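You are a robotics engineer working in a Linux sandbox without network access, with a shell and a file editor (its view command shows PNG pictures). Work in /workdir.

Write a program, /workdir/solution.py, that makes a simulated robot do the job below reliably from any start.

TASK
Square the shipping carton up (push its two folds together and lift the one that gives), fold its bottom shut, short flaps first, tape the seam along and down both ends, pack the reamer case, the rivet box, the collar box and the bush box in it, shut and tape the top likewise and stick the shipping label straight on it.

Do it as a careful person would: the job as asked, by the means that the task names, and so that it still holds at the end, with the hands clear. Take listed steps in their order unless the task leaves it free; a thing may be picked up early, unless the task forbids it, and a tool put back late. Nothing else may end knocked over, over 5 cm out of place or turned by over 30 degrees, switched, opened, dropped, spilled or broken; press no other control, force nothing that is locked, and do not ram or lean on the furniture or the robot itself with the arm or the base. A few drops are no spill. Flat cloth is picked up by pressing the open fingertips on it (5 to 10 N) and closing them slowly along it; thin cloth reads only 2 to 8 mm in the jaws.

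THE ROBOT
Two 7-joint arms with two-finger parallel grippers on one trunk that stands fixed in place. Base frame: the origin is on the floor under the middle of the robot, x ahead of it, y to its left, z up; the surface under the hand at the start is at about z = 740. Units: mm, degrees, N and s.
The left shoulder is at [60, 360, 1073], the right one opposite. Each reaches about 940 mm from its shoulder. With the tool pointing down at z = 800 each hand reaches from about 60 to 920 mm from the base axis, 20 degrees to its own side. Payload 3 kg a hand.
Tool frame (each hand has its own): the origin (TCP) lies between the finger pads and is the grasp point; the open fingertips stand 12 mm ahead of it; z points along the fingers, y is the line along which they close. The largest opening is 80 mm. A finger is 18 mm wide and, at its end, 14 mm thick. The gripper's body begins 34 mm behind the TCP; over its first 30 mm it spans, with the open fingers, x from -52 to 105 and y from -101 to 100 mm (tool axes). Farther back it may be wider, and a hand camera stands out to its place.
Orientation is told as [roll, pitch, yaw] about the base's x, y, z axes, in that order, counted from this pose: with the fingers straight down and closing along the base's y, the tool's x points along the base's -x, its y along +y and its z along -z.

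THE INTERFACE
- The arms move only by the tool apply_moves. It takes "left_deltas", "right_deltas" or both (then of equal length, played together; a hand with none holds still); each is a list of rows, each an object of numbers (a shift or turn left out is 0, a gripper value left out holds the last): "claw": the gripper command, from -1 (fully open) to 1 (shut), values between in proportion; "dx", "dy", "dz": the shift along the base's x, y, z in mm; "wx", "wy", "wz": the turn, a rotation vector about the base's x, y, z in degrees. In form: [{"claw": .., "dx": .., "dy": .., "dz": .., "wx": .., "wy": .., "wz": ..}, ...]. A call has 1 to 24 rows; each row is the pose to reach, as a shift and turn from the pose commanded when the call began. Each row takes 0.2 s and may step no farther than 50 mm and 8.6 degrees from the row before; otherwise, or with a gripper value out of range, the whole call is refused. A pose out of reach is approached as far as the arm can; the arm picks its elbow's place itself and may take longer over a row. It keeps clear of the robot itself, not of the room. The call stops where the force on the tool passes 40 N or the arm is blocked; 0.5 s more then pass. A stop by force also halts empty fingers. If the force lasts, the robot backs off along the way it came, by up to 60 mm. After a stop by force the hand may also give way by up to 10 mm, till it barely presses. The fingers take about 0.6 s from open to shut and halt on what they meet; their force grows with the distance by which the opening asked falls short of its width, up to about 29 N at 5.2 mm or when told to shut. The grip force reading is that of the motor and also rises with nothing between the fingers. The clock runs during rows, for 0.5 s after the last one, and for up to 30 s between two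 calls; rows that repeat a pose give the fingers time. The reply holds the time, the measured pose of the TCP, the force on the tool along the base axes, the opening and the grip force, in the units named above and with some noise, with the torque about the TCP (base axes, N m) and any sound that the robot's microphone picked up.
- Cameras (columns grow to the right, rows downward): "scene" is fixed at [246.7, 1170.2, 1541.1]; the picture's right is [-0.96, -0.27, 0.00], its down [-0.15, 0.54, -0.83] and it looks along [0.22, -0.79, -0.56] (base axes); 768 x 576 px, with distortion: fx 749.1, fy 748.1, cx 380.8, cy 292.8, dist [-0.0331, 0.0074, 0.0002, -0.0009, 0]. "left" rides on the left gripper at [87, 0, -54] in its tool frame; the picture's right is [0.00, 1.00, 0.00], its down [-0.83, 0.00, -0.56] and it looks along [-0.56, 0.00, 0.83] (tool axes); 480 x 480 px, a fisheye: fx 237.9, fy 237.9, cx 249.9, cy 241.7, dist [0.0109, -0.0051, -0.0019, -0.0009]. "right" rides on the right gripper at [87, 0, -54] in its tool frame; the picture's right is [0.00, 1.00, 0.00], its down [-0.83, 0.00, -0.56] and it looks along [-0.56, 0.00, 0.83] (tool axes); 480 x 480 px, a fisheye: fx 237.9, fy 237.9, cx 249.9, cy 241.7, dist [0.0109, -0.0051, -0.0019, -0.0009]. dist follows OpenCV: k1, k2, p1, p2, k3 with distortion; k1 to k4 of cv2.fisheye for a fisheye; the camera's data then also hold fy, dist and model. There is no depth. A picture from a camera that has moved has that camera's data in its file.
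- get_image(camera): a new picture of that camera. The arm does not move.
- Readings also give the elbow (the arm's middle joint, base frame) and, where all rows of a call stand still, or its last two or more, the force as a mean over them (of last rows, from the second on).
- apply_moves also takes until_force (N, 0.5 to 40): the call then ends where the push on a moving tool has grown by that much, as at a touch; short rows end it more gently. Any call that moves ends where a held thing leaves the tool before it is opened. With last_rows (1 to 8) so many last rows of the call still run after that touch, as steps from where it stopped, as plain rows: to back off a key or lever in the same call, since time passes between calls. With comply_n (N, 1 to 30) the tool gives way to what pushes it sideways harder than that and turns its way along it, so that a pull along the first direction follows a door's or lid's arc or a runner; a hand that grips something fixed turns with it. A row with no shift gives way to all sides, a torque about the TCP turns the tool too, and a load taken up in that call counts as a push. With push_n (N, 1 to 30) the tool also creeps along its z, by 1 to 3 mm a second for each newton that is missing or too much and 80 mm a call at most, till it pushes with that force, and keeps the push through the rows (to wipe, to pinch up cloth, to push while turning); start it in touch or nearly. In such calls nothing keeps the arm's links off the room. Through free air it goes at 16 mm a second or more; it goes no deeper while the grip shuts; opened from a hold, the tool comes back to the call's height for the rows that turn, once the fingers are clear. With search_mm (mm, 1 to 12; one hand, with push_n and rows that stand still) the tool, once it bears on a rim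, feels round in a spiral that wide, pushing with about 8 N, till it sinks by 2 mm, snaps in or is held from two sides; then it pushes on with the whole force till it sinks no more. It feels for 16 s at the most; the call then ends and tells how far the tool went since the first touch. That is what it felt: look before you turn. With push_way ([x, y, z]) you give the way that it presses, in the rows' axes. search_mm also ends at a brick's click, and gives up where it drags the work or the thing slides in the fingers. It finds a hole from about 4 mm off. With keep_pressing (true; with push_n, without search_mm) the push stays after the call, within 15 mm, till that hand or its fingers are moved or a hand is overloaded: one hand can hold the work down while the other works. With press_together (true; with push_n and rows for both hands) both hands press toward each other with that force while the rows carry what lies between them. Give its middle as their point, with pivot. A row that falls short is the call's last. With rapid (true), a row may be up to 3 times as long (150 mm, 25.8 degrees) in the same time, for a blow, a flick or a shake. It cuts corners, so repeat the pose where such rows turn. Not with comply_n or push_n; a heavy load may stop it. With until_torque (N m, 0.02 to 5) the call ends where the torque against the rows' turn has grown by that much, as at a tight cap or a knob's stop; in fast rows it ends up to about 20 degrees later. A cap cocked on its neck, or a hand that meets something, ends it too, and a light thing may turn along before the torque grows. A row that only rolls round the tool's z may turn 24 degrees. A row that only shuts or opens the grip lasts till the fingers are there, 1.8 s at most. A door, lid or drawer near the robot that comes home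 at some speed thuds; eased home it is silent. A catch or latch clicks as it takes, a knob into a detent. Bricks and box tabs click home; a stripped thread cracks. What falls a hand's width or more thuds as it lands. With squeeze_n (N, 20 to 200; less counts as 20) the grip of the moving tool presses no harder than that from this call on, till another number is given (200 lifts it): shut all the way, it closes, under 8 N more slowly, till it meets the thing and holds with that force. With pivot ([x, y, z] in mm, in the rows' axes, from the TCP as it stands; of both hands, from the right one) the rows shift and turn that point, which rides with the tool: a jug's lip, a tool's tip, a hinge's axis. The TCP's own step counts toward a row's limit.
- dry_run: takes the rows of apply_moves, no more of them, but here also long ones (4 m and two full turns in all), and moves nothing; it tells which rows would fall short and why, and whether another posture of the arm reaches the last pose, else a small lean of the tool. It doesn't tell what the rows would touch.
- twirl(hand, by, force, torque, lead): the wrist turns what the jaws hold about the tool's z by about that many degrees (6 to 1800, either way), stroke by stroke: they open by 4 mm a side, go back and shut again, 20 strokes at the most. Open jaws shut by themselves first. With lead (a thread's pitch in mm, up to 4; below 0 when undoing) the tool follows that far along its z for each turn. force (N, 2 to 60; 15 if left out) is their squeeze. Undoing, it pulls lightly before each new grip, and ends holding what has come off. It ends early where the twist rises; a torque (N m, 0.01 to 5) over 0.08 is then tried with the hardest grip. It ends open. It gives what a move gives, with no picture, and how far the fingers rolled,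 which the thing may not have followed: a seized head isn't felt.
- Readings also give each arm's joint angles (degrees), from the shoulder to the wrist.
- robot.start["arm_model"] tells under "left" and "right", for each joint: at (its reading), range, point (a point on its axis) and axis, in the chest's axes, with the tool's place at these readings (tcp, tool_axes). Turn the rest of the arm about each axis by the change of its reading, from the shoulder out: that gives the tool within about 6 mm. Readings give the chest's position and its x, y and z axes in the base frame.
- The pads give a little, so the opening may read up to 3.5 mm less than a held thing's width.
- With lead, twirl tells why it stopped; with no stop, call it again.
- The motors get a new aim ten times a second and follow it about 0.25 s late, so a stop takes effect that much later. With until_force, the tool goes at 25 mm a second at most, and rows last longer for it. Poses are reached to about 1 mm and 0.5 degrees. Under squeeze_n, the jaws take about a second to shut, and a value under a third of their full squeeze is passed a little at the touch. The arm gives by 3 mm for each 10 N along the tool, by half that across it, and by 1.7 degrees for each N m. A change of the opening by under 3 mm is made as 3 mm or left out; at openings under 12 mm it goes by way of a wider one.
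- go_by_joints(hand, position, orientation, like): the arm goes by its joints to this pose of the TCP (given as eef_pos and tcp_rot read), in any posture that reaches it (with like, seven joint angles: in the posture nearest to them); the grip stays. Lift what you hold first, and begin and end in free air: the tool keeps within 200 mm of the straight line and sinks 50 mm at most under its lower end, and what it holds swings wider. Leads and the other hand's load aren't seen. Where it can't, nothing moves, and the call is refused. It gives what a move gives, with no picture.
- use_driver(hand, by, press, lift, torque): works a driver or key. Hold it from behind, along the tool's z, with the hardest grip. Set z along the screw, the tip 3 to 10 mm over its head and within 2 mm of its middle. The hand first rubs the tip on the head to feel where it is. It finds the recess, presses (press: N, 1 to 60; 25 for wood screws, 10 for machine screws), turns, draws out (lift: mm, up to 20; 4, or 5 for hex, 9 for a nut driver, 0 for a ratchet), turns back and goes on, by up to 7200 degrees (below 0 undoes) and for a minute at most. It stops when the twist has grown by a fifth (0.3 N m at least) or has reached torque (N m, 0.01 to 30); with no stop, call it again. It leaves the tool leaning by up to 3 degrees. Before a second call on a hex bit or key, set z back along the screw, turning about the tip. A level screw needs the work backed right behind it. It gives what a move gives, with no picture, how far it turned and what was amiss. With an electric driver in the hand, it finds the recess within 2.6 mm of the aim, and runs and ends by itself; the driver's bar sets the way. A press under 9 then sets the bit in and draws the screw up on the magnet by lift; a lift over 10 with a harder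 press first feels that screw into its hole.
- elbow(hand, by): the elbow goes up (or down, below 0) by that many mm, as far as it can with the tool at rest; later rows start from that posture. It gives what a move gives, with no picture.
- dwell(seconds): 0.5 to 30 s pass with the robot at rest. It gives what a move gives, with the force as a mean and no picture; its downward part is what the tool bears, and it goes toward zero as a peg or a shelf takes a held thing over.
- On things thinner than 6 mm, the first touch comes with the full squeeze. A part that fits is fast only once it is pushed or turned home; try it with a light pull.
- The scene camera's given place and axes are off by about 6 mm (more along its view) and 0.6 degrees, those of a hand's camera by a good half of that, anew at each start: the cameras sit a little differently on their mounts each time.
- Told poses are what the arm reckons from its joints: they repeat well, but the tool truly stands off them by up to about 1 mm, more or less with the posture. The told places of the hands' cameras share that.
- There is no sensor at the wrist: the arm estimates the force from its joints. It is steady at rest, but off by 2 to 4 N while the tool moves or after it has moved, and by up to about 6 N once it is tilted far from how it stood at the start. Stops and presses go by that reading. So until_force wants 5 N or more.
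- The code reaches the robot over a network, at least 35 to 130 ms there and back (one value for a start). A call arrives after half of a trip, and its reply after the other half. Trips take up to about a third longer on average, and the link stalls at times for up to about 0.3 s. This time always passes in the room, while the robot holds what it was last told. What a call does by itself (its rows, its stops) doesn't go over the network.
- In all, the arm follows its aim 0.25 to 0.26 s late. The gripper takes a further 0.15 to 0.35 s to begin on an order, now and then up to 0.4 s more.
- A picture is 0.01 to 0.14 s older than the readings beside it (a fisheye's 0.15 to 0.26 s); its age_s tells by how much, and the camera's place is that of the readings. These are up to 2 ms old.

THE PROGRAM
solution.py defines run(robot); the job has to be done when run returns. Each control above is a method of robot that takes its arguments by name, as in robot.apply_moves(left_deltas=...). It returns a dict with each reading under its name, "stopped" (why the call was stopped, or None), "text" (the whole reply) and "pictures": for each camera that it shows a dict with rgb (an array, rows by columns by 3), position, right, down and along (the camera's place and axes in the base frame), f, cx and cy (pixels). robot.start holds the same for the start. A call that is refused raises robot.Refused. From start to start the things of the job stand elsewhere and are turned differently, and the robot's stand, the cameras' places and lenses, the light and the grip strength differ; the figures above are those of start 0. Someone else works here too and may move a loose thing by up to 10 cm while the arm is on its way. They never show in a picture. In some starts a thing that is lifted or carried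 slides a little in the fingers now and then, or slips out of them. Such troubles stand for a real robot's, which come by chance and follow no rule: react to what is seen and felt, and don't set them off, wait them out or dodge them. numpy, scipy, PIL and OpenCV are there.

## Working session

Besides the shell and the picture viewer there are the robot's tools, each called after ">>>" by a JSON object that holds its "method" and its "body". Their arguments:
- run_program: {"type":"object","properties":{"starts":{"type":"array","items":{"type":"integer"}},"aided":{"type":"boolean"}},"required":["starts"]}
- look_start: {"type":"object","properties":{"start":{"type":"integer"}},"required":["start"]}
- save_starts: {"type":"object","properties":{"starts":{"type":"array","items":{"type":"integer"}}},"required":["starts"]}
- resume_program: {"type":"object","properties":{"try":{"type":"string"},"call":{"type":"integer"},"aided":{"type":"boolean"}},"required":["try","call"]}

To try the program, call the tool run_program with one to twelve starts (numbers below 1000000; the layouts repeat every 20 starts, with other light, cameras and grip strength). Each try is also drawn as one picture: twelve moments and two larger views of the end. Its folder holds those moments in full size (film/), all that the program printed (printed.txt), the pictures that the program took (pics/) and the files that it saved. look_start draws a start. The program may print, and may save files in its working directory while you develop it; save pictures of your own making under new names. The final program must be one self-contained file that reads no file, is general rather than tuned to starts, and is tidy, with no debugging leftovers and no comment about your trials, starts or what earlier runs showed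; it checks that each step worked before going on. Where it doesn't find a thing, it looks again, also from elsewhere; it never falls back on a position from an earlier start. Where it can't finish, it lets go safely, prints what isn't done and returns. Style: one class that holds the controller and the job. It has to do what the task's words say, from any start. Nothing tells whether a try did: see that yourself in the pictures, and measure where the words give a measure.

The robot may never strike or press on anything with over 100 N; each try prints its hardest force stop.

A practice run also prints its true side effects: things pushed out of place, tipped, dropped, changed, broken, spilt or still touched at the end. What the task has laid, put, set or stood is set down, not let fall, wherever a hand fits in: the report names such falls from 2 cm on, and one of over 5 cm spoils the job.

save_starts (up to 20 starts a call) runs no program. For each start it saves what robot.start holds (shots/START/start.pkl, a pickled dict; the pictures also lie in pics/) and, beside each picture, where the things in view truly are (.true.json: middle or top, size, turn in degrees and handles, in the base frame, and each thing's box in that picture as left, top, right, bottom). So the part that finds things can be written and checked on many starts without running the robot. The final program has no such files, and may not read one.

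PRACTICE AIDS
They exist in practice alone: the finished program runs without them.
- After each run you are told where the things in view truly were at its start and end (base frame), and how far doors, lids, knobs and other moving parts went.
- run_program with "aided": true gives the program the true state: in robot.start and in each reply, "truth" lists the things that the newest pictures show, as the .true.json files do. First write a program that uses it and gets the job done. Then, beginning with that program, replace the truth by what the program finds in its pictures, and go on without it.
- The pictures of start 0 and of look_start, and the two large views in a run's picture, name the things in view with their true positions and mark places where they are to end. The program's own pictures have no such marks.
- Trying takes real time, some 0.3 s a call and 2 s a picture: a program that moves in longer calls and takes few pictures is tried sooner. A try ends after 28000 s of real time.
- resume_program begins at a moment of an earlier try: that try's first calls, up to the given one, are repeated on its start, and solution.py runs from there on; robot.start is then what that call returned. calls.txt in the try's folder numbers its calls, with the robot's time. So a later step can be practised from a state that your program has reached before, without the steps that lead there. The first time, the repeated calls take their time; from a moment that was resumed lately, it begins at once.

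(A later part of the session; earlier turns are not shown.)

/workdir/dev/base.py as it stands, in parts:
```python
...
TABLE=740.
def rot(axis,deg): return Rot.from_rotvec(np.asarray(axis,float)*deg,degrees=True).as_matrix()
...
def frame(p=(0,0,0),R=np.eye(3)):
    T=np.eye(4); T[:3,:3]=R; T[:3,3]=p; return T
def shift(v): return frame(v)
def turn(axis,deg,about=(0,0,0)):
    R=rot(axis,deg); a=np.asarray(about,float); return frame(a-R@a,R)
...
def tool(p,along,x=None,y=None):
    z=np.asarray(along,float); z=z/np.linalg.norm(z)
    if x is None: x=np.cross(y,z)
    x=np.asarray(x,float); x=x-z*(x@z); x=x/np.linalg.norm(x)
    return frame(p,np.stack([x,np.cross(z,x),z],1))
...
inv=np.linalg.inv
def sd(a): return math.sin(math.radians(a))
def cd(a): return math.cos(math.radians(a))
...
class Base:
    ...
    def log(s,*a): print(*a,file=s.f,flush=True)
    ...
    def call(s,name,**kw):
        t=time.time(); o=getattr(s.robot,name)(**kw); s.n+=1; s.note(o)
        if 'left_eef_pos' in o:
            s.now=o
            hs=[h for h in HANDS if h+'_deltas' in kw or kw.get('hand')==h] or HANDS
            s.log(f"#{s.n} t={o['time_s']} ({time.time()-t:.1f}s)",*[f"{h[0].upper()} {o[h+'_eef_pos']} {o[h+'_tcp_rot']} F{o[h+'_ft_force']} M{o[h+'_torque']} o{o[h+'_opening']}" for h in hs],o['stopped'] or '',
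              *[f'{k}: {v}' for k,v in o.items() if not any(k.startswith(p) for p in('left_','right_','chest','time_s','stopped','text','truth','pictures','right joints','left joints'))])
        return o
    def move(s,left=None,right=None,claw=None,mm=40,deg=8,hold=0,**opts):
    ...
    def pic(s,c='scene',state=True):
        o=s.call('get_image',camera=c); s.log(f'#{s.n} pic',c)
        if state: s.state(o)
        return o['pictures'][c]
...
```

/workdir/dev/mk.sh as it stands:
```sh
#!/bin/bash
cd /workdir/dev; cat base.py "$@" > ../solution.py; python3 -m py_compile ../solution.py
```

View /workdir/start0/pics/000_scene.png

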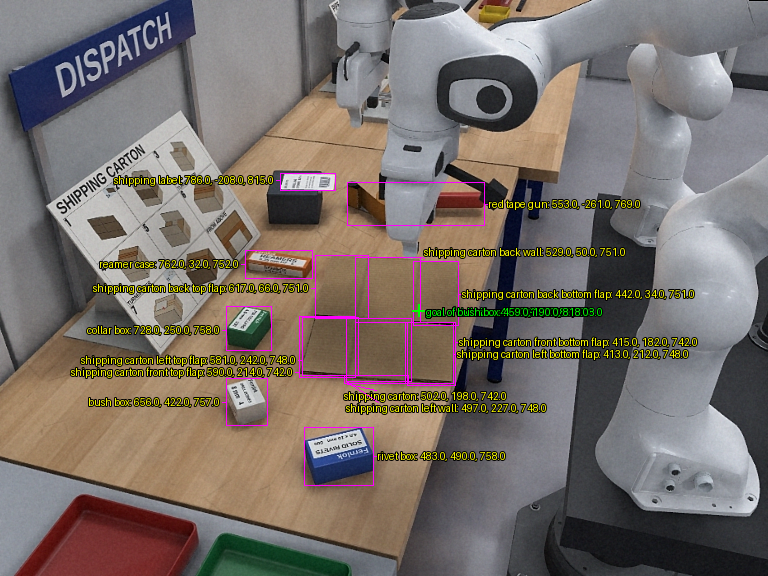

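```bash
cd /workdir; ls shots/16 shots/16/pics; cat shots/16/pics/000_scene.true.json | head -c 5000; echo; cat runs/008_start16/log.txt | grep -v pic | cut -c1-260
```

```text
shots/16:
pics
start.pkl

shots/16/pics:
000_left.json
000_left.png
000_left.true.json
000_right.json
000_right.png
000_right.true.json
000_scene.json
000_scene.png
000_scene.true.json
{"time_s": 0.0, "things": [{"name": "shipping carton", "centre": [502.0, -30.0, 742.0], "size": [210.0, 101.0, 4.0], "yaw": -90.0, "tilt": 0, "foot_top_z": [740.0, 743.0]}, {"name": "reamer case", "centre": [722.0, -3.0, 752.0], "size": [125.0, 40.0, 24.0], "yaw": -104.0, "tilt": 0, "foot_top_z": [740.0, 764.0], "box": [392, 147, 467, 199]}, {"name": "shipping carton inside", "top": [457.0, -30.0, 818.0], "size": [198.0, 138.0], "yaw": -90.0}, {"name": "rivet box", "centre": [564.0, 312.0, 758.0], "size": [85.0, 55.0, 36.0], "yaw": -18.0, "tilt": 0, "foot_top_z": [740.0, 776.0], "box": [204, 196, 260, 257]}, {"name": "collar box", "centre": [654.0, 226.0, 758.0], "size": [70.0, 50.0, 36.0], "yaw": -5.0, "tilt": 0, "foot_top_z": [740.0, 776.0], "box": [272, 161, 313, 211]}, {"name": "bush box", "centre": [416.0, 327.0, 757.0], "size": [60.0, 45.0, 34.0], "yaw": -97.0, "tilt": 0, "foot_top_z": [740.0, 774.0], "box": [181, 290, 228, 328]}, {"name": "shipping label", "centre": [727.0, -385.0, 815.0], "size": [76.0, 114.0, 0.0], "yaw": -90.0, "tilt": 0, "foot_top_z": [814.0, 816.0]}, {"name": "shipping carton back top flap", "centre": [591.0, -180.0, 751.0], "handles": [[621.0, -180.0, 751.0]], "moves": "turns", "axis": [0.0, 1.0, 0.0], "pivot": [553.0, -180.0, 751.0], "now": 0.0, "shut_open": [90.0, 0.0], "box": [456, 231, 579, 294]}, {"name": "label feeder", "centre": [753.0, -385.0, 777.0], "size": [120.0, 118.0, 75.0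], "yaw": -90.0, "tilt": 0, "foot_top_z": [740.0, 815.0], "box": [607, 188, 614, 219]}, {"name": "shipping carton back wall", "centre": [502.0, -180.0, 751.0], "moves": "turns", "axis": [-1.0, 0.0, 0.0], "pivot": [502.0, -285.0, 749.0], "now": 178.0, "shut_open": [90.0, 0.0], "box": [443, 273, 576, 355]}, {"name": "red tray", "centre": [647.0, 600.0, 757.0], "size": [175.0, 175.0, 35.0], "yaw": -90.0, "tilt": 0, "foot_top_z": [740.0, 775.0]}, {"name": "red tape gun", "centre": [511.0, -475.0, 769.0], "size": [307.0, 125.0, 58.0], "yaw": 0.0, "tilt": 0, "foot_top_z": [740.0, 798.0], "handles": [[417.0, -492.0, 769.0]], "box": [645, 259, 740, 434]}, {"name": "green tray", "centre": [442.0, 603.0, 757.0], "size": [175.0, 175.0, 35.0], "yaw": -90.0, "tilt": 0, "foot_top_z": [740.0, 775.0], "box": [3, 207, 104, 324]}, {"name": "shipping carton back bottom flap", "centre": [413.0, -180.0, 751.0], "handles": [[383.0, -214.0, 751.0]], "moves": "turns", "axis": [0.0, -1.0, 0.0], "pivot": [451.0, -180.0, 751.0], "now": 0.0, "shut_open": [90.0, 0.0], "box": [438, 332, 565, 399]}, {"name": "shipping carton front top flap", "centre": [591.0, -30.0, 742.0], "handles": [[621.0, -30.0, 742.0]], "moves": "turns", "axis": [0.0, -1.0, 0.0], "pivot": [553.0, -30.0, 742.0], "now": 0.0, "shut_open": [90.0, 0.0], "box": [377, 218, 462, 274]}, {"name": "leaflet", "centre": [881.0, -35.0, 873.0], "size": [420.0, 193.0, 265.0], "yaw": -90.0, "tilt": 0, "foot_top_z": [740.0, 1005.0], "box": [336, -5, 636, 166]}]}
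#1 t=3.7 (1.9s) L [501.8, 94.5, 769.4] [-0.2, 0.2, -90.1] F[1.2, -0.4, -0.4] M[0.0, -0.06, 0.0] o60.0 R [501.6, -305.1, 769.8] [0.0, 0.2, 89.9] F[-1.0, 0.6, -0.9] M[0.13, -0.07, -0.1] o60.0 
#2 t=4.7 (0.5s) L [501.7, 95.0, 754.1] [-0.1, 0.2, -90.1] F[0.2, -0.2, 1.2] M[0.06, -0.06, -0.09] o60.0 R [501.8, -304.8, 754.1] [0.0, 0.2, 89.9] F[0.1, 1.0, 0.5] M[0.03, 0.07, 0.08] o60.0 
#3 t=5.9 (0.6s) L [501.9, 83.6, 754.4] [-0.1, 0.2, -90.1] F[0.8, -0.6, 0.2] M[0.11, 0.13, -0.21] o60.0 R [502.6, -294.5, 753.9] [0.0, 0.2, 89.9] F[-1.6, -0.1, -1.0] M[-0.03, -0.12, 0.01] o60.0 
#4 t=8.2 (3.0s) L [502.6, 83.7, 754.3] [-0.3, 1.0, -90.1] F[0.2, 24.1, 5.1] M[0.28, 0.12, -0.5] o60.0 R [501.9, -293.0, 754.1] [0.0, 0.6, 89.7] F[-0.7, -25.4, 0.9] M[-0.21, -0.09, 0.27] o60.0 
#5 t=13.6 (5.8s) L [502.4, 74.0, 819.2] [-0.4, 0.6, -90.0] F[1.4, 9.5, 1.0] M[0.17, 0.0, -0.33] o60.0 R [502.1, -294.0, 754.4] [0.0, 0.3, 89.7] F[0.1, -10.4, -2.9] M[-0.04, 0.11, 0.11] o60.0 
#6 t=14.6 (1.5s) L [502.4, 72.2, 824.5] [-0.3, 0.5, -90.0] F[1.5, 10.3, 1.9] M[0.11, 0.14, -0.35] o60.0 R [502.1, -294.0, 754.5] [0.0, 0.4, 89.7] F[-0.1, -10.5, -2.9] M[-0.03, 0.13, 0.11] o60.0 
#7 t=18.4 (3.3s) L [502.2, 65.1, 842.3] [-0.2, 0.4, -90.1] F[0.4, 7.3, 1.8] M[0.09, 0.01, -0.17] o60.0 R [502.1, -267.5, 836.1] [0.1, 0.3, 89.8] F[-1.1, -7.7, 1.0] M[-0.01, 0.05, -0.16] o60.0 
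     Bb=0.0 Bt=0.0 Bw=119.3 carton [502.0, -39.0, 786.0] yaw -90.0 tilt 25 lbf=0.0 ltf=0.0 lw=60.7 rbf=-0.0 rtf=0.1 rw=60.7
#9 t=21.5 (2.5s) L [502.2, 48.5, 871.9] [-0.1, -14.7, -90.0] F[0.0, 6.0, 2.4] M[-0.22, -0.09, -0.06] o60.2 R [502.0, -229.2, 873.0] [0.0, 0.2, 89.8] F[0.7, -4.0, 1.6] M[0.13, 0.04, -0.08] o60.0 
     Bb=0.0 Bt=0.0 Bw=87.8 carton [502.0, -49.0, 802.0] yaw -90.0 tilt 35 lbf=0.0 ltf=0.0 lw=92.2 rbf=-0.0 rtf=0.1 rw=92.2
     Bb=0.0 Bt=0.0 Bw=87.8 carton [502.0, -49.0, 802.0] yaw -90.0 tilt 35 fbf=0.0 lbf=0.0 ltf=0.0 lw=92.2 rbf=-0.0 rtf=0.1 rw=92.2
#12 t=24.1 (1.9s) L [501.7, 23.0, 899.5] [-0.1, -27.7, -90.1] F[0.5, 2.2, 1.0] M[-0.06, -0.07, -0.15] o60.0 R [501.7, -208.2, 883.7] [0.0, 0.2, 89.8] F[-0.8, -0.7, -1.1] M[0.05, -0.14, -0.19] o60.0 
     Bb=0.0 Bt=0.0 Bw=67.2 carton [502.0, -63.0, 817.0] yaw -90.0 tilt 46 fbf=0.0 lbf=0.0 ltf=0.0 lw=112.8 rbf=-0.0 rtf=0.1 rw=112.8
     Bb=0.0 Bt=0.0 Bw=67.2 carton [502.0, -63.0, 817.0] yaw -90.0 tilt 46 fbf=0.0 lbf=0.0 ltf=0.0 lw=112.8 rbf=-0.0 rtf=0.1 rw=112.8
#15 t=26.0 (1.7s) L [502.3, 30.3, 895.6] [0.2, -23.9, -90.2] F[0.9, 1.0, 0.6] M[0.02, -0.04, -0.13] o60.2 R [502.1, -218.4, 879.6] [0.0, 0.2, 89.8] F[0.0, -1.1, -1.0] M[0.11, 0.12, 0.04] o60.0 
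     Bb=0.0 Bt=0.0 Bw=74.5 carton [503.0, -58.0, 815.0] yaw -90.0 tilt 44 fbf=0.0 lbf=0.0 ltf=0.0 lw=105.5 rbf=-0.0 rtf=0.1 rw=105.5
#17 t=27.5 (1.2s) L [502.2, 34.9, 890.8] [0.1, -21.0, -90.2] F[1.7, 0.7, 0.0] M[0.06, 0.06, -0.17] o60.0 R [501.6, -225.3, 876.1] [0.0, 0.2, 89.8] F[0.2, -0.9, -0.7] M[0.01, 0.3, 0.01] o60.0 
     Bb=0.0 Bt=0.0 Bw=79.6 carton [502.0, -56.0, 811.0] yaw -90.0 tilt 42 fbf=0.0 lbf=0.0 ltf=0.0 lw=100.4 rbf=-0.0 rtf=0.1 rw=100.4
#19 t=29.4 (1.3s) L [501.7, 44.5, 879.9] [0.3, -15.1, -90.1] F[0.8, 1.1, -0.3] M[0.0, -0.03, -0.09] o60.0 R [501.2, -237.1, 867.3] [0.0, 0.2, 89.9] F[-1.0, 0.0, -0.3] M[-0.06, 0.18, 0.24] o60.0 
     Bb=0.0 Bt=0.0 Bw=89.8 carton [502.0, -50.0, 805.0] yaw -90.0 tilt 38 fbf=0.0 lbf=0.0 ltf=0.0 lw=90.2 rbf=-0.0 rtf=0.1 rw=90.2
#21 t=31.2 (1.4s) L [502.1, 52.2, 869.0] [0.0, -8.8, -90.0] F[1.1, 2.0, 0.6] M[0.01, 0.14, -0.04] o60.0 R [501.9, -248.8, 857.4] [0.0, 0.2, 89.9] F[0.3, -1.3, 0.9] M[0.05, 0.22, 0.2] o60.0 
     Bb=0.0 Bt=0.0 Bw=99.9 carton [502.0, -46.0, 799.0] yaw -90.0 tilt 34 fbf=0.0 lbf=0.0 ltf=0.0 lw=80.1 rbf=-0.0 rtf=0.1 rw=80.1
#23 t=32.9 (1.2s) L [502.0, 58.8, 856.5] [0.0, -2.8, -90.0] F[0.3, 0.3, 0.5] M[0.02, 0.07, -0.07] o60.0 R [501.5, -258.8, 847.0] [0.0, 0.2, 89.9] F[0.3, 0.3, -0.7] M[0.08, 0.3, 0.15] o60.0 
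     Bb=0.0 Bt=0.0 Bw=109.4 carton [502.0, -43.0, 793.0] yaw -90.0 tilt 29 fbf=0.0 lbf=0.0 ltf=0.0 lw=70.6 rbf=-0.0 rtf=0.1 rw=70.6
#25 t=34.6 (1.2s) L [502.4, 65.0, 843.6] [0.0, 0.0, -90.1] F[0.3, -0.8, -0.4] M[0.05, 0.01, -0.11] o60.0 R [501.9, -267.6, 834.6] [0.0, 0.2, 89.8] F[0.2, -0.2, -0.1] M[0.13, 0.13, 0.14] o60.0 
     Bb=0.0 Bt=0.0 Bw=119.1 carton [502.0, -39.0, 786.0] yaw -90.0 tilt 25 fbf=0.0 lbf=0.0 ltf=0.0 lw=60.9 rbf=-0.0 rtf=0.1 rw=60.9
#27 t=36.3 (1.3s) L [501.8, 70.6, 829.0] [0.0, 0.0, -90.1] F[0.8, 1.3, -0.5] M[0.05, 0.01, -0.08] o60.0 R [501.9, -275.7, 821.8] [0.0, 0.2, 89.9] F[-0.3, -1.5, 0.3] M[0.04, 0.1, 0.08] o60.0 
     Bb=0.0 Bt=0.0 Bw=129.3 carton [502.0, -36.0, 779.0] yaw -90.0 tilt 21 lbf=0.0 ltf=0.0 lw=50.7 rbf=-0.0 rtf=0.1 rw=50.7
     Bb=0.0 Bt=0.0 Bw=129.3 carton [502.0, -36.0, 779.0] yaw -90.0 tilt 21 lbf=0.0 ltf=0.0 lw=50.7 rbf=-0.0 rtf=0.1 rw=50.7
```

```bash
cd /workdir/dev; cat > s1.py <<'EOF'
class Job(Base):
    def pair(s,F,th,ph,d,tl,tr=0):
        zb=3*max(cd(ph),cd(th-ph)); B=np.array([105,0,zb])
        A=B+210*np.array([-cd(ph),0,sd(ph)]); C=B+150*np.array([cd(th-ph),0,sd(th-ph)])
        n=(C-A)/np.linalg.norm(C-A)
        ol=3*max(sd(ph+tl),sd(th-ph-tl)); orr=3*max(sd(th-ph+tr),sd(ph-tr))
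        l=shift(A+d*n)@turn(Y,-tl)@tool([-9-ol,0,11],-Z,x=-X)
        r=shift(C-d*n)@turn(Y,tr)@tool([9+orr,0,11-5*min(1,th/30)*(th>ph)],-Z,x=X)
        low=l[2,3]-12*cd(tl)-9*sd(tl)
        if low<1.5: l=shift([0,0,1.5-low])@l
        return F@l,F@r
    def go(s,F,ps,**k):
        l,r=zip(*[s.pair(F,*p) for p in ps]); return s.move(left=l,right=r,**k)
    def square(s,F,over=110):
        L=lambda x,z: F@tool([x,0,z],-Z,x=-X)
        R=lambda x,z: F@tool([x,0,z],-Z,x=X)
        s.move(left=[L(-125,150),L(-125,30)],right=[R(275,150),R(275,30)],claw=-.5)
        s.move(left=L(-125,14),right=R(275,14),mm=8)
        s.move(left=L(-114,14),right=R(264,14),mm=4)
        s.go(F,[(0,0,11,0)],mm=2,hold=2)
        s.go(F,[(3,3,11,0),(7,7,11,0),(14,14,6,0),(22,22,3,0)],mm=3)
        lev=lambda th: math.degrees(math.atan2(150*sd(th),210+150*cd(th)))
        tilt=lambda th,ph: max(0,th-ph-45)
        up=[(30,26,3,0),(40,28,3,0),(50,28,3,0),(60,28,2,0)]+[(t,max(28,lev(t)),2,tilt(t,max(28,lev(t)))) for t in np.linspace(70,over,5)]
        s.go(F,up,mm=8,hold=1); s.pic('right')
        s.go(F,[(t,p,2,min(32,tilt(t,p))) for t,p in zip(np.linspace(over,82,6),np.linspace(lev(over),3,6))],mm=8,hold=1); s.pic('right')
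        s.move(right=F@shift([60,0,0])@inv(F)@s.aim['right'],mm=5,hold=1); s.pic('right')
        s.move(left=F@shift([-25,0,0])@inv(F)@s.aim['left'],mm=6,hold=1); s.pic('right')
        s.call('dwell',seconds=5); s.pic('right'); s.pic('scene')
def run(robot):
    s=Job(robot); c=s.T['shipping carton']
    F=frame([*c['centre'][:2],TABLE],rot(Z,c['yaw']))
    s.square(F)
EOF
./mk.sh s1.py
```

```text
(no output)
```

>>> {"method": "run_program", "body": {"starts": [16], "aided": true}}

```text
start 16: the program ran to its end; ended at 39 s after 18 calls; force stops 0; side effects: none; picture: runs/011_start16/film.png
truly, at the start (base frame, mm): shipping carton middle [502.0, -30.0, 742.0], turned -90.0 degrees; reamer case middle [722.0, -3.0, 752.0], turned -104.0 degrees; shipping carton inside top [457.0, -30.0, 818.0], turned -90.0 degrees; rivet box middle [564.0, 312.0, 758.0], turned -18.0 degrees; collar box middle [654.0, 226.0, 758.0], turned -5.0 degrees; bush box middle [416.0, 327.0, 757.0], turned -97.0 degrees; shipping label middle [727.0, -385.0, 815.0], turned -90.0 degrees; shipping carton back top flap middle [591.0, -180.0, 751.0], turned to 0.0 degrees (shut 90.0, open 0.0); label feeder middle [753.0, -385.0, 777.0], turned -90.0 degrees; shipping carton back wall middle [502.0, -180.0, 751.0], turned to 178.0 degrees (shut 90.0, open 0.0); red tray middle [647.0, 600.0, 757.0], turned -90.0 degrees; red tape gun middle [511.0, -475.0, 769.0], turned 0.0 degrees; green tray middle [442.0, 603.0, 757.0], turned -90.0 degrees; shipping carton back bottom flap middle [413.0, -180.0, 751.0], turned to 0.0 degrees (shut 90.0, open 0.0); shipping carton front top flap middle [591.0, -30.0, 742.0], turned to 0.0 degrees (shut 90.0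, open 0.0); leaflet middle [881.0, -35.0, 873.0], turned -90.0 degrees
truly, at the end (base frame, mm): shipping carton middle [502.0, -33.0, 742.0], turned -90.0 degrees; reamer case middle [722.0, -3.0, 752.0], turned -104.0 degrees; shipping carton inside top [457.0, -33.0, 818.0], turned -90.0 degrees; rivet box middle [564.0, 312.0, 758.0], turned -18.0 degrees; collar box middle [654.0, 226.0, 758.0], turned -5.0 degrees; bush box middle [416.0, 327.0, 757.0], turned -97.0 degrees; shipping label middle [727.0, -385.0, 815.0], turned -90.0 degrees; shipping carton left wall middle [502.0, 26.0, 804.0], turned to 51.5 degrees (shut 90.0, open 0.0); shipping carton right wall middle [502.0, -187.0, 801.0], turned to 51.5 degrees (shut 90.0, open 0.0); shipping carton back wall middle [502.0, -127.0, 863.0], turned to 128.5 degrees (shut 90.0, open 0.0); shipping carton left bottom flap middle [417.0, 27.0, 804.0], turned to 0.0 degrees (shut 90.0, open 0.0); shipping carton left top flap middle [587.0, 26.0, 804.0], turned to 0.0 degrees (shut 90.0, open 0.0); shipping carton right top flap middle [586.0, -187.0, 801.0], turned to 0.1 degrees (shut 90.0, open 0.0); shipping carton right bottom flap middle [417.0, -186.0, 801.0], turned to -0.0 degrees (shut 90.0, open 0.0); shipping carton back top flap middle [590.0, -127.0, 863.0], turned to 0.0 degrees (shut 90.0, open 0.0); shipping carton back bottom flap middle [413.0, -127.0, 863.0], turned to 0.0 degrees (shut 90.0, open 0.0)
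truly, parts that move: shipping carton back top flap turns from 90 (shut) to 0 (open) degrees: 0 at the start, 0 to 0 on the way, 0 at the end; shipping carton back wall turns from 90 (shut) to 0 (open) degrees: 178 at the start, 69 to 178 on the way, 128.5 at the end; shipping carton back bottom flap turns from 90 (shut) to 0 (open) degrees: 0 at the start, 0 to 0 on the way, 0 at the end; shipping carton front top flap turns from 90 (shut) to 0 (open) degrees: 0 at the start, 0 to 0.1 on the way, 0.1 at the end; shipping carton left wall turns from 90 (shut) to 0 (open) degrees: 2 at the start, 2 to 111 on the way, 51.5 at the end; shipping carton left bottom flap turns from 90 (shut) to 0 (open) degrees: 0 at the start, 0 to 0 on the way, 0 at the end; shipping carton left top flap turns from 90 (shut) to 0 (open) degrees: 0 at the start, 0 to 0 on the way, 0 at the end; shipping carton front bottom flap turns from 90 (shut) to 0 (open) degrees: 0 at the start, 0 to 0 on the way, 0 at the end
```

```bash
cd /workdir; cat > lg <<'EOF'
#!/bin/bash
d=${1:-$(ls -d /workdir/runs/* | tail -1)}; grep -v pic $d/log.txt | cut -c1-${2:-240}
EOF
chmod +x lg; ./lg
```

```text
#1 t=3.7 (1.9s) L [501.5, 94.9, 769.8] [-0.1, 0.1, -89.8] F[1.2, -0.7, 0.1] M[0.05, -0.04, 0.0] o60.0 R [502.1, -304.9, 770.3] [0.0, 0.2, 90.0] F[-1.0, 0.5, -0.9] M[0.12, -0.06, -0.09] o60.0 
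#2 t=4.7 (0.9s) L [501.6, 94.9, 754.4] [-0.1, 0.1, -89.8] F[0.2, -0.4, 1.2] M[0.09, -0.06, -0.08] o60.0 R [501.8, -304.8, 753.1] [0.0, 0.2, 90.0] F[0.2, 1.2, 0.1] M[0.04, 0.09, 0.11] o60.0 
#3 t=6.0 (0.7s) L [502.4, 83.6, 754.1] [-0.1, 0.1, -89.7] F[0.4, -0.3, 0.0] M[0.07, 0.05, -0.2] o60.0 R [502.1, -294.4, 753.3] [0.0, 0.3, 90.0] F[-1.3, -0.3, -1.2] M[0.0, -0.08, 0.03] o60.0 
#4 t=8.2 (3.3s) L [502.7, 83.8, 754.0] [-0.3, 0.9, -89.9] F[-0.3, 23.9, 5.2] M[0.29, 0.0, -0.55] o60.2 R [502.2, -293.1, 753.6] [0.1, 0.3, 89.9] F[-1.2, -27.0, 0.7] M[-0.06, -0.15, 0.37] o60.0 
#5 t=13.6 (6.5s) L [502.2, 73.2, 820.1] [-0.3, 0.5, -89.7] F[0.8, 9.4, 1.7] M[0.11, -0.03, -0.37] o60.0 R [501.7, -294.7, 754.3] [0.1, 0.0, 89.9] F[-0.1, -9.3, -3.7] M[0.0, 0.01, -0.02] o60.0 
#6 t=15.0 (1.7s) L [502.3, 69.6, 831.3] [-0.2, 0.4, -89.8] F[1.5, 5.8, 0.4] M[0.01, 0.05, -0.4] o60.0 R [501.4, -294.8, 753.6] [0.2, 0.0, 89.9] F[1.0, -5.5, -3.2] M[-0.06, 0.23, -0.1] o60.0 
#7 t=20.4 (5.0s) L [502.5, 45.7, 876.2] [0.0, -11.7, -89.9] F[0.7, 4.0, -0.6] M[0.0, 0.19, -0.09] o60.0 R [502.3, -228.2, 874.2] [0.1, 0.0, 90.0] F[-1.1, -3.8, 1.3] M[0.08, -0.02, 0.01] o60.0 
#8 t=22.2 (2.6s) L [502.2, 35.6, 887.7] [0.1, -23.2, -90.0] F[0.5, 3.5, 2.8] M[0.07, 0.02, -0.19] o60.2 R [501.7, -200.6, 888.2] [0.2, -0.1, 90.0] F[-1.3, -1.5, 0.0] M[-0.08, 0.0, -0.06] o60.0 
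     Bb=0.0 Bt=0.0 Bw=69.0 carton [502.0, -56.0, 811.0] yaw -90.0 tilt 41 lbf=0.0 ltf=0.0 lw=111.0 rbf=-0.0 rtf=0.1 rw=111.0
#10 t=27.3 (5.1s) L [502.0, 88.4, 758.2] [0.0, -32.1, -90.2] F[0.9, 0.7, 0.4] M[0.12, -0.03, -0.15] o60.0 R [501.9, -174.2, 894.9] [0.1, -0.1, 90.0] F[-0.1, -1.9, -0.5] M[0.09, -0.08, 0.05] o60.0 
     Bb=0.0 Bt=0.0 Bw=96.9 carton [502.0, -32.0, 747.0] yaw -90.0 tilt 3 lbf=0.0 ltf=0.0 lw=83.1 rbf=-0.0 rtf=0.1 rw=83.1
#12 t=30.6 (2.7s) R [502.1, -233.7, 895.1] [0.1, -0.1, 89.9] F[-0.7, 0.9, -2.0] M[0.01, 0.12, -0.02] o60.0 
     Bb=0.0 Bt=0.0 Bw=128.5 carton [502.0, -33.0, 742.0] yaw -90.0 tilt 0 lbf=0.0 ltf=0.0 lw=51.5 rbf=-0.0 rtf=0.1 rw=51.5
#14 t=32.5 (1.2s) L [501.9, 113.2, 758.4] [0.0, -32.1, -90.2] F[0.0, 0.1, 1.6] M[0.11, -0.02, -0.16] o60.0 
     Bb=0.0 Bt=0.0 Bw=128.5 carton [502.0, -33.0, 742.0] yaw -90.0 tilt 0 lbf=0.0 ltf=0.0 lw=51.5 rbf=-0.0 rtf=0.1 rw=51.5
#16 t=38.3 (2.4s) L [501.9, 113.2, 758.4] [0.0, -32.1, -90.2] F[0.1, 0.0, 1.5] M[0.11, -0.02, -0.16] o60.0 R [502.1, -233.5, 895.0] [0.1, -0.1, 90.0] F[-0.7, 0.9, -2.1] M[0.01, 0.13, -0.02] o60.0 
     Bb=0.0 Bt=0.0 Bw=128.5 carton [502.0, -33.0, 742.0] yaw -90.0 tilt 0 lbf=0.0 ltf=0.0 lw=51.5 rbf=-0.0 rtf=0.1 rw=51.5
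     Bb=0.0 Bt=0.0 Bw=128.5 carton [502.0, -33.0, 742.0] yaw -90.0 tilt 0 lbf=0.0 ltf=0.0 lw=51.5 rbf=-0.0 rtf=0.1 rw=51.5
```

```bash
cd /workdir/dev; python3 - <<'EOF'
src=open('s1.py').read()
a=src.index("        lev=lambda"); b=src.index("def run")
new='''        PH=lambda t: float(np.interp(t,[22,40,60,90,110,130,150,165],[22,28,30,39,48,62,74,82]))
        P=lambda t,p,d=2: (t,p,d,min(33,max(0,t-p-47)),max(0,p-47))
        s.go(F,[(30,26,3,0),(40,28,3,0),(50,29,3,0)],mm=8)
        for over in (130,150,165):
            s.go(F,[P(t,PH(t),1.5) for t in np.linspace(60,over,10)],mm=12,hold=1); s.pic('right')
            if over==165: s.pic('scene')
            s.go(F,[P(t,PH(t),1.5) for t in np.linspace(over,100,6)]+[P(t,p) for t,p in zip(np.linspace(100,84,5),np.linspace(PH(100),3,5))],mm=15,hold=1); s.pic('right')
            s.go(F,[(t,3,-2,33) for t in np.linspace(84,45,6)],mm=8,hold=1); s.pic('right')
            th=s.T['left wall']['now']
            s.go(F,[(t,3,1,33) for t in np.linspace(45,min(th,84),4)]+[P(min(th,84),3)],mm=15)
            s.go(F,[P(t,p) for t,p in zip(np.linspace(min(th,84),60,5),np.linspace(3,30,5))],mm=15); s.pic('right')
'''
open('s2.py','w').write(src[:a]+new+src[b:])
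EOF
./mk.sh s2.py
```

```text
(no output)
```

>>> {"method": "run_program", "body": {"starts": [16], "aided": true}}

```text
start 16: the program ran to its end; ended at 68 s after 36 calls; force stops 6, the hardest at 55 N; side effects: none; picture: runs/012_start16/film.png
truly, at the start (base frame, mm): shipping carton middle [502.0, -30.0, 742.0], turned -90.0 degrees; reamer case middle [722.0, -3.0, 752.0], turned -104.0 degrees; shipping carton inside top [457.0, -30.0, 818.0], turned -90.0 degrees; rivet box middle [564.0, 312.0, 758.0], turned -18.0 degrees; collar box middle [654.0, 226.0, 758.0], turned -5.0 degrees; bush box middle [416.0, 327.0, 757.0], turned -97.0 degrees; shipping label middle [727.0, -385.0, 815.0], turned -90.0 degrees; shipping carton back top flap middle [591.0, -180.0, 751.0], turned to 0.0 degrees (shut 90.0, open 0.0); label feeder middle [753.0, -385.0, 777.0], turned -90.0 degrees; shipping carton back wall middle [502.0, -180.0, 751.0], turned to 178.0 degrees (shut 90.0, open 0.0); red tray middle [647.0, 600.0, 757.0], turned -90.0 degrees; red tape gun middle [511.0, -475.0, 769.0], turned 0.0 degrees; green tray middle [442.0, 603.0, 757.0], turned -90.0 degrees; shipping carton back bottom flap middle [413.0, -180.0, 751.0], turned to 0.0 degrees (shut 90.0, open 0.0); shipping carton front top flap middle [591.0, -30.0, 742.0], turned to 0.0 degrees (shut 90.0, open 0.0); leaflet middle [881.0, -35.0, 873.0], turned -90.0 degrees
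truly, at the end (base frame, mm): shipping carton middle [515.0, 145.0, 742.0], turned -104.0 degrees; reamer case middle [722.0, -3.0, 752.0], turned -104.0 degrees; shipping carton inside top [471.0, 155.0, 818.0], turned -104.0 degrees; rivet box middle [564.0, 312.0, 758.0], turned -18.0 degrees; collar box middle [660.0, 241.0, 758.0], turned -14.0 degrees; bush box middle [416.0, 327.0, 757.0], turned -97.0 degrees; shipping label middle [727.0, -385.0, 815.0], turned -90.0 degrees; shipping carton back wall middle [480.0, 5.0, 788.0], turned to 163.8 degrees (shut 90.0, open 0.0); shipping carton back top flap middle [567.0, -16.0, 788.0], turned to 0.0 degrees (shut 90.0, open 0.0); shipping carton right wall middle [472.0, -28.0, 763.0], turned to 16.2 degrees (shut 90.0, open 0.0); shipping carton back bottom flap middle [394.0, 26.0, 788.0], turned to 0.0 degrees (shut 90.0, open 0.0); shipping carton right top flap middle [555.0, -48.0, 763.0], turned to 0.1 degrees (shut 90.0, open 0.0); shipping carton left wall middle [523.0, 177.0, 767.0], turned to 16.2 degrees (shut 90.0, open 0.0); shipping carton right bottom flap middle [390.0, -8.0, 763.0], turned to 0.0 degrees (shut 90.0, open 0.0); shipping carton front top flap middle [601.0, 124.0, 742.0], turned to 0.2 degrees (shut 90.0, open 0.0); shipping carton left top flap middle [605.0, 157.0, 767.0], turned to -0.2 degrees (shut 90.0, open 0.0)
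truly, parts that move: shipping carton back top flap turns from 90 (shut) to 0 (open) degrees: 0 at the start, 0 to 0 on the way, 0 at the end; shipping carton back wall turns from 90 (shut) to 0 (open) degrees: 178 at the start, 49.2 to 178 on the way, 163.8 at the end; shipping carton back bottom flap turns from 90 (shut) to 0 (open) degrees: 0 at the start, 0 to 0 on the way, 0 at the end; shipping carton front top flap turns from 90 (shut) to 0 (open) degrees: 0 at the start, 0 to 0.2 on the way, 0.2 at the end; shipping carton left wall turns from 90 (shut) to 0 (open) degrees: 2 at the start, 2 to 130.8 on the way, 16.2 at the end; shipping carton left bottom flap turns from 90 (shut) to 0 (open) degrees: 0 at the start, 0 to 0 on the way, 0 at the end; shipping carton left top flap turns from 90 (shut) to 0 (open) degrees: 0 at the start, -0.2 to 0.1 on the way, -0.2 at the end; shipping carton front bottom flap turns from 90 (shut) to 0 (open) degrees: 0 at the start, 0 to 0.2 on the way, 0.2 at the end
```

```bash
cd /workdir; ./lg | tail -n +7 | sed 's/M\[[^]]*\]//g'
```

```text
#7 t=17.2 (2.1s) L [502.1, 58.5, 855.6] [-0.2, 0.3, -90.1] F[0.6, 6.8, 1.6]  o60.0 R [502.1, -284.7, 803.0] [0.1, 0.3, 89.8] F[-0.9, -6.8, 0.1]  o60.0 
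#8 t=21.6 (4.0s) L [502.1, -22.5, 934.1] [0.1, -20.9, -90.2] F[0.8, 2.5, 3.2]  o60.2 R [502.0, -203.0, 883.4] [-0.1, -15.1, 89.8] F[0.7, -2.5, -0.4]  o60.0 
     Bb=0.0 Bt=0.0 Bw=49.2 carton [502.0, -85.0, 833.0] yaw -90.0 tilt 62 lbf=0.0 ltf=0.0 lw=130.8 rbf=-0.0 rtf=0.1 rw=130.8
#10 t=26.3 (3.6s) L [502.0, 88.0, 757.8] [0.1, -32.7, -90.2] F[1.8, 1.2, 1.6]  o60.0 R [502.0, -169.0, 896.1] [0.0, 0.0, 89.9] F[-1.8, -0.8, -0.4]  o60.0 
     Bb=0.0 Bt=0.0 Bw=96.8 carton [502.0, -34.0, 742.0] yaw -90.0 tilt 0 lbf=0.0 ltf=0.0 lw=83.2 rbf=-0.0 rtf=0.1 rw=83.2
#12 t=30.4 (2.5s) L [502.3, 91.6, 756.9] [0.1, -32.7, -90.2] F[0.3, -0.5, 1.0]  o60.0 R [502.2, -259.4, 849.9] [0.0, -0.1, 89.9] F[-0.9, 0.4, -1.2]  o60.0 
     Bw=109.2 carton [502.0, -34.0, 742.0] yaw -90.0 tilt 0 fbf=0.1 ftf=0.1 lbf=0.0 ltf=0.0 lw=70.8 rbf=-0.0 rtf=0.1 rw=70.8
#14 t=32.9 (1.4s) L [502.2, 87.9, 760.7] [-0.3, -20.8, -89.8] F[-0.2, 1.1, -0.2]  o60.0 R [502.1, -201.4, 887.3] [0.0, -0.1, 89.9] F[-0.9, -0.3, -0.8]  o60.0 
#15 t=35.3 (1.3s) L [501.7, 55.4, 858.6] [-0.1, 0.2, -90.0] F[1.0, -0.6, -0.4]  o60.0 R [501.8, -274.3, 823.0] [0.0, -0.1, 89.9] F[0.4, 1.1, 0.5]  o60.0 
     Bw=113.6 carton [502.0, -34.0, 742.0] yaw -90.0 tilt 0 fbf=0.1 ftf=0.1 lbf=0.0 ltf=0.0 lw=66.4 rbf=-0.0 rtf=0.1 rw=66.4
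#17 t=40.4 (3.8s) L [501.5, -62.5, 945.6] [-0.1, -28.9, -89.8] F[-0.6, 0.5, 0.4]  o60.0 R [501.6, -183.6, 887.2] [-0.1, -27.0, 90.1] F[1.3, 0.6, -1.4]  o60.0 
     Bb=0.0 Bt=0.0 Bw=107.2 carton [502.0, -19.0, 742.0] yaw -90.0 tilt 0 lbf=0.0 ltf=0.0 lw=72.8 rbf=-0.0 rtf=0.1 rw=72.8
#19 t=43.8 (2.1s) L [502.8, 27.7, 905.4] [0.1, -11.7, -90.0] F[0.4, -1.9, 4.2]  o59.8 R [501.3, -223.7, 875.5] [0.0, 0.1, 89.9] F[0.0, 1.1, 0.3]  o60.0 stopped in row 14 (left hand): the force on th
     Bb=0.0 Bt=0.0 Bw=106.4 carton [502.0, -18.0, 742.0] yaw -90.0 tilt 0 lbf=0.0 ltf=0.0 lw=73.6 rbf=-0.0 rtf=0.1 rw=73.6
#21 t=45.2 (1.4s) L [504.6, 28.8, 905.2] [0.0, -14.9, -90.1] F[0.1, -1.4, 4.7]  o60.2 R [501.8, -218.9, 877.6] [0.0, 0.1, 89.9] F[-0.2, 0.9, -0.4]  o60.0 stopped in row 4 (left hand): the force on the
     Bb=0.0 Bt=0.0 Bw=106.7 carton [502.0, -18.0, 742.0] yaw -90.0 tilt 0 lbf=0.0 ltf=0.0 lw=73.3 rbf=-0.0 rtf=0.1 rw=73.3
#23 t=46.4 (1.3s) L [505.3, 28.9, 905.1] [0.1, -17.6, -90.1] F[-0.3, -2.3, 6.4]  o60.0 R [502.4, -222.2, 875.2] [0.0, 0.1, 89.8] F[0.4, -0.2, -0.7]  o60.0 stopped in row 3 (left hand): the force on t
#24 t=47.5 (1.4s) L [506.6, 29.1, 903.6] [0.2, -19.0, -90.2] F[1.8, -1.6, 5.4]  o59.8 R [501.9, -219.7, 877.0] [0.0, 0.1, 89.9] F[0.1, 0.3, 0.6]  o60.0 stopped in row 3 (left hand): the force on the to
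     Bb=0.0 Bt=0.0 Bw=109.5 carton [502.0, -13.0, 742.0] yaw -90.0 tilt 0 lbf=0.0 ltf=0.0 lw=70.5 rbf=-0.0 rtf=0.1 rw=70.5
#26 t=49.1 (1.2s) L [507.2, 33.1, 903.9] [0.2, -11.5, -89.8] F[1.6, -1.9, 5.1]  o59.8 R [501.9, -241.2, 855.6] [0.1, 0.1, 89.8] F[-0.2, 0.4, -0.7]  o60.0 stopped in row 5 (left hand): the force on th
     Bb=0.0 Bt=0.0 Bw=108.7 carton [501.0, -11.0, 742.0] yaw -90.0 tilt 0 lbf=0.0 ltf=0.0 lw=71.3 rbf=-0.0 rtf=0.1 rw=71.3
     Bb=0.0 Bt=0.0 Bw=109.0 carton [501.0, -11.0, 742.0] yaw -90.0 tilt 0 lbf=0.0 ltf=0.0 lw=71.0 rbf=-0.0 rtf=0.1 rw=71.0
#29 t=54.8 (3.7s) L [501.9, 53.7, 865.1] [0.2, -15.7, -90.2] F[0.9, -1.3, 1.7]  o60.2 R [502.1, -213.0, 881.5] [-0.1, 0.0, 90.2] F[-0.9, -0.3, -1.2]  o60.0  stops so far: 5, the hardest at 55 N
#30 t=57.3 (2.6s) L [501.9, 88.0, 767.8] [0.0, -31.8, -90.0] F[1.7, -0.1, 2.6]  o60.2 R [501.2, -171.3, 895.6] [-0.1, 0.0, 90.3] F[0.0, 1.1, 0.6]  o60.0 stopped in row 10 (left hand): the force on th
     Bb=0.0 Bt=0.0 Bw=178.0 carton [515.0, 143.0, 742.0] yaw -104.0 tilt 0 fbf=0.2 ftf=0.2 lbf=0.0 ltf=0.1 lw=2.0 rw=2.0
#32 t=61.6 (3.7s) L [501.8, 88.0, 767.3] [0.2, -33.2, -90.2] F[-4.6, -5.2, 32.8]  o60.0 R [501.5, -259.4, 850.5] [-0.1, -0.1, 89.9] F[0.3, 0.0, -0.1]  o60.0  stops so far: 6, the hardest at 55 N
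     Bb=0.0 Bt=0.0 Bw=178.0 carton [515.0, 143.0, 742.0] yaw -104.0 tilt 0 fbf=0.2 ftf=0.2 lbf=0.0 ltf=0.1 lw=2.0 rw=2.0
#34 t=65.3 (3.4s) L [502.2, 81.3, 765.4] [0.2, 0.0, -90.0] F[2.9, 0.1, 3.0]  o59.8 R [502.1, -292.9, 752.5] [0.0, 0.0, 89.9] F[1.0, -1.4, 2.2]  o59.8  stops so far: 6, the hardest at 55 N
#35 t=67.7 (2.2s) L [501.8, 55.0, 859.2] [0.3, 0.1, -90.1] F[0.8, -0.6, -0.3]  o60.0 R [501.8, -273.6, 824.0] [-0.1, -0.1, 89.9] F[0.2, 0.2, -1.4]  o60.0  stops so far: 6, the hardest at 55 N
     Bb=0.0 Bt=0.0 Bw=163.8 carton [515.0, 145.0, 742.0] yaw -104.0 tilt 0 ftf=0.2 ltf=-0.2 lw=16.2 rbf=0.0 rtf=0.1 rw=16.2
```

```bash
cd /workdir/dev; cat > s3.py <<'EOF'
def poke(p,n,up,alpha):
    n=np.asarray(n,float); up=np.asarray(up,float)
    z=-(n*cd(alpha)+up*sd(alpha)); x=n*sd(alpha)-up*cd(alpha)
    return tool(np.asarray(p,float)-12*z+9*x,z,x=x)
def ortho(n,alpha): return alpha
class Job(Base):
    def pair(s,F,th,ph,d,tl,tr=0):
        zb=3*max(cd(ph),cd(th-ph)); B=np.array([105,0,zb])
        A=B+210*np.array([-cd(ph),0,sd(ph)]); C=B+150*np.array([cd(th-ph),0,sd(th-ph)])
        n=(C-A)/np.linalg.norm(C-A)
        ol=3*max(sd(ph+tl),sd(th-ph-tl)); orr=3*max(sd(th-ph+tr),sd(ph-tr))
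        l=shift(A+d*n)@turn(Y,-tl)@tool([-9-ol,0,11],-Z,x=-X)
        r=shift(C-d*n)@turn(Y,tr)@tool([9+orr,0,11-5*min(1,th/30)*(th>ph)],-Z,x=X)
        low=l[2,3]-12*cd(tl)-9*sd(tl)
        if low<1.5: l=shift([0,0,1.5-low])@l
        return F@l,F@r
    def go(s,F,ps,**k):
        l,r=zip(*[s.pair(F,*p) for p in ps]); return s.move(left=l,right=r,**k)
    def square(s,F,over=150):
        L=lambda x,z: F@tool([x,0,z],-Z,x=-X)
        R=lambda x,z: F@tool([x,0,z],-Z,x=X)
        s.move(left=[L(-125,150),L(-125,30)],right=[R(275,150),R(275,30)],claw=-.5)
        s.move(left=L(-125,14),right=R(275,14),mm=8)
        s.move(left=L(-114,14),right=R(264,14),mm=4)
        s.go(F,[(0,0,11,0)],mm=2,hold=2)
        s.go(F,[(3,3,11,0),(7,7,11,0),(14,14,6,0),(22,22,3,0)],mm=3)
        PH=lambda t: float(np.interp(t,[22,40,60,90,110,130,150,165],[22,28,30,39,48,62,74,82]))
        P=lambda t,p,d=2: (t,p,d,min(42,max(0,t-p-47)),max(0,p-47))
        s.go(F,[(30,26,3,0),(40,28,3,0),(50,29,3,0)],mm=8)
        s.go(F,[P(t,PH(t),1.5) for t in np.linspace(60,over,10)],mm=12,hold=1); s.pic('right'); s.pic('scene')
        s.go(F,[P(t,PH(t),1.5) for t in np.linspace(over,104,6)]+[P(t,p) for t,p in zip(np.linspace(104,98,5),np.linspace(PH(104),7,5))],mm=15,hold=1); s.pic('right')
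        s.move(right=s.rel(F,'right',[45,0,-3]),mm=8)
        s.move(left=s.rel(F,'left',[-25,0,0]),mm=6,hold=1); s.pic('right')
    def rel(s,F,h,v): return shift(F[:3,:3]@np.array(v,float))@s.aim[h]
    def flip(s,K,size,hp,yp,r0,opening=60,alpha=45,to=(0,0)):
        """K: centre frame, x across the pinch, z up; size: (y,z) half extents"""
        def hands(T,off):
            up=np.array([0,sd(r0),cd(r0)])
            return [T@poke([e*(108+off),yp,hp],[e,0,0],up,alpha) for e in(-1,1)]
        l,r=hands(K,30); s.move(left=l,right=r,claw=1-opening/40)
        l,r=hands(K,3); s.move(left=l,right=r,mm=10)
        l,r=hands(K,-4); s.move(left=l,right=r,mm=2,hold=2); s.pic('left')
        path=[]
        for a in range(0,91,6):
            hz=size[1]*cd(a)+size[0]*sd(a)
            path.append(shift([to[0]*a/90,to[1]*a/90,hz+10-size[1]])@K@turn(X,-a))
        l,r=zip(*[hands(T,-4) for T in path]); s.move(left=l,right=r,mm=15,hold=1); s.pic('scene')
        E=shift([0,0,-9.5])@path[-1]
        l,r=hands(E,-4); s.move(left=l,right=r,mm=4,hold=1)
        l,r=hands(E,30); s.move(left=l,right=r,mm=8,hold=1); s.pic('scene'); s.pic('left')
def run(robot):
    s=Job(robot); c=s.T['shipping carton']
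    F=frame([*c['centre'][:2],TABLE],rot(Z,c['yaw']))
    s.square(F)
    c=s.T['shipping carton']
    K=frame([*c['centre'][:2],TABLE+78],rot(Z,c['yaw']))
    s.flip(K,(126,78),25,0,-45)
EOF
./mk.sh s3.py
```

```text
(no output)
```

>>> {"method": "run_program", "body": {"starts": [16], "aided": true}}

```text
start 16: the program ran to its end; ended at 44 s after 25 calls; force stops 2, the hardest at 56 N; side effects: none; picture: runs/013_start16/film.png
truly, at the start (base frame, mm): shipping carton middle [502.0, -30.0, 742.0], turned -90.0 degrees; reamer case middle [722.0, -3.0, 752.0], turned -104.0 degrees; shipping carton inside top [457.0, -30.0, 818.0], turned -90.0 degrees; rivet box middle [564.0, 312.0, 758.0], turned -18.0 degrees; collar box middle [654.0, 226.0, 758.0], turned -5.0 degrees; bush box middle [416.0, 327.0, 757.0], turned -97.0 degrees; shipping label middle [727.0, -385.0, 815.0], turned -90.0 degrees; shipping carton back top flap middle [591.0, -180.0, 751.0], turned to 0.0 degrees (shut 90.0, open 0.0); label feeder middle [753.0, -385.0, 777.0], turned -90.0 degrees; shipping carton back wall middle [502.0, -180.0, 751.0], turned to 178.0 degrees (shut 90.0, open 0.0); red tray middle [647.0, 600.0, 757.0], turned -90.0 degrees; red tape gun middle [511.0, -475.0, 769.0], turned 0.0 degrees; green tray middle [442.0, 603.0, 757.0], turned -90.0 degrees; shipping carton back bottom flap middle [413.0, -180.0, 751.0], turned to 0.0 degrees (shut 90.0, open 0.0); shipping carton front top flap middle [591.0, -30.0, 742.0], turned to 0.0 degrees (shut 90.0, open 0.0); leaflet middle [881.0, -35.0, 873.0], turned -90.0 degrees
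truly, at the end (base frame, mm): shipping carton middle [507.0, -27.0, 836.0], turned -93.0 degrees; reamer case middle [722.0, -3.0, 752.0], turned -104.0 degrees; rivet box middle [564.0, 312.0, 758.0], turned -18.0 degrees; shipping label middle [727.0, -385.0, 815.0], turned -90.0 degrees; shipping carton back wall middle [499.0, -180.0, 838.0], turned to 117.2 degrees (shut 90.0, open 0.0); shipping carton back top flap middle [588.0, -184.0, 838.0], turned to 0.0 degrees (shut 90.0, open 0.0); shipping carton front top flap middle [596.0, -31.0, 836.0], turned to 0.1 degrees (shut 90.0, open 0.0); shipping carton back bottom flap middle [411.0, -176.0, 838.0], turned to 0.0 degrees (shut 90.0, open 0.0); shipping carton left wall middle [506.0, -56.0, 932.0], turned to 62.8 degrees (shut 90.0, open 0.0); shipping carton left top flap middle [590.0, -60.0, 932.0], turned to 0.0 degrees (shut 90.0, open 0.0); shipping carton front bottom flap middle [418.0, -23.0, 836.0], turned to 0.0 degrees (shut 90.0, open 0.0); shipping carton right wall middle [501.0, -152.0, 742.0], turned to 62.8 degrees (shut 90.0, open 0.0); shipping carton right top flap middle [586.0, -156.0, 742.0], turned to 0.8 degrees (shut 90.0, open 0.0); shipping carton left bottom flap middle [421.0, -51.0, 932.0], turned to 0.0 degrees (shut 90.0, open 0.0); shipping carton right bottom flap middle [416.0, -147.0, 742.0], turned to 0.4 degrees (shut 90.0, open 0.0); red tape gun middle [511.0, -475.0, 769.0], turned 0.0 degrees
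truly, parts that move: shipping carton back top flap turns from 90 (shut) to 0 (open) degrees: 0 at the start, 0 to 0 on the way, 0 at the end; shipping carton back wall turns from 90 (shut) to 0 (open) degrees: 178 at the start, 45 to 178 on the way, 117.2 at the end; shipping carton back bottom flap turns from 90 (shut) to 0 (open) degrees: 0 at the start, 0 to 0 on the way, 0 at the end; shipping carton front top flap turns from 90 (shut) to 0 (open) degrees: 0 at the start, 0 to 0.1 on the way, 0.1 at the end; shipping carton left wall turns from 90 (shut) to 0 (open) degrees: 2 at the start, 2 to 135 on the way, 62.8 at the end; shipping carton left bottom flap turns from 90 (shut) to 0 (open) degrees: 0 at the start, 0 to 0 on the way, 0 at the end; shipping carton left top flap turns from 90 (shut) to 0 (open) degrees: 0 at the start, 0 to 0 on the way, 0 at the end; shipping carton front bottom flap turns from 90 (shut) to 0 (open) degrees: 0 at the start, 0 to 0 on the way, 0 at the end
```

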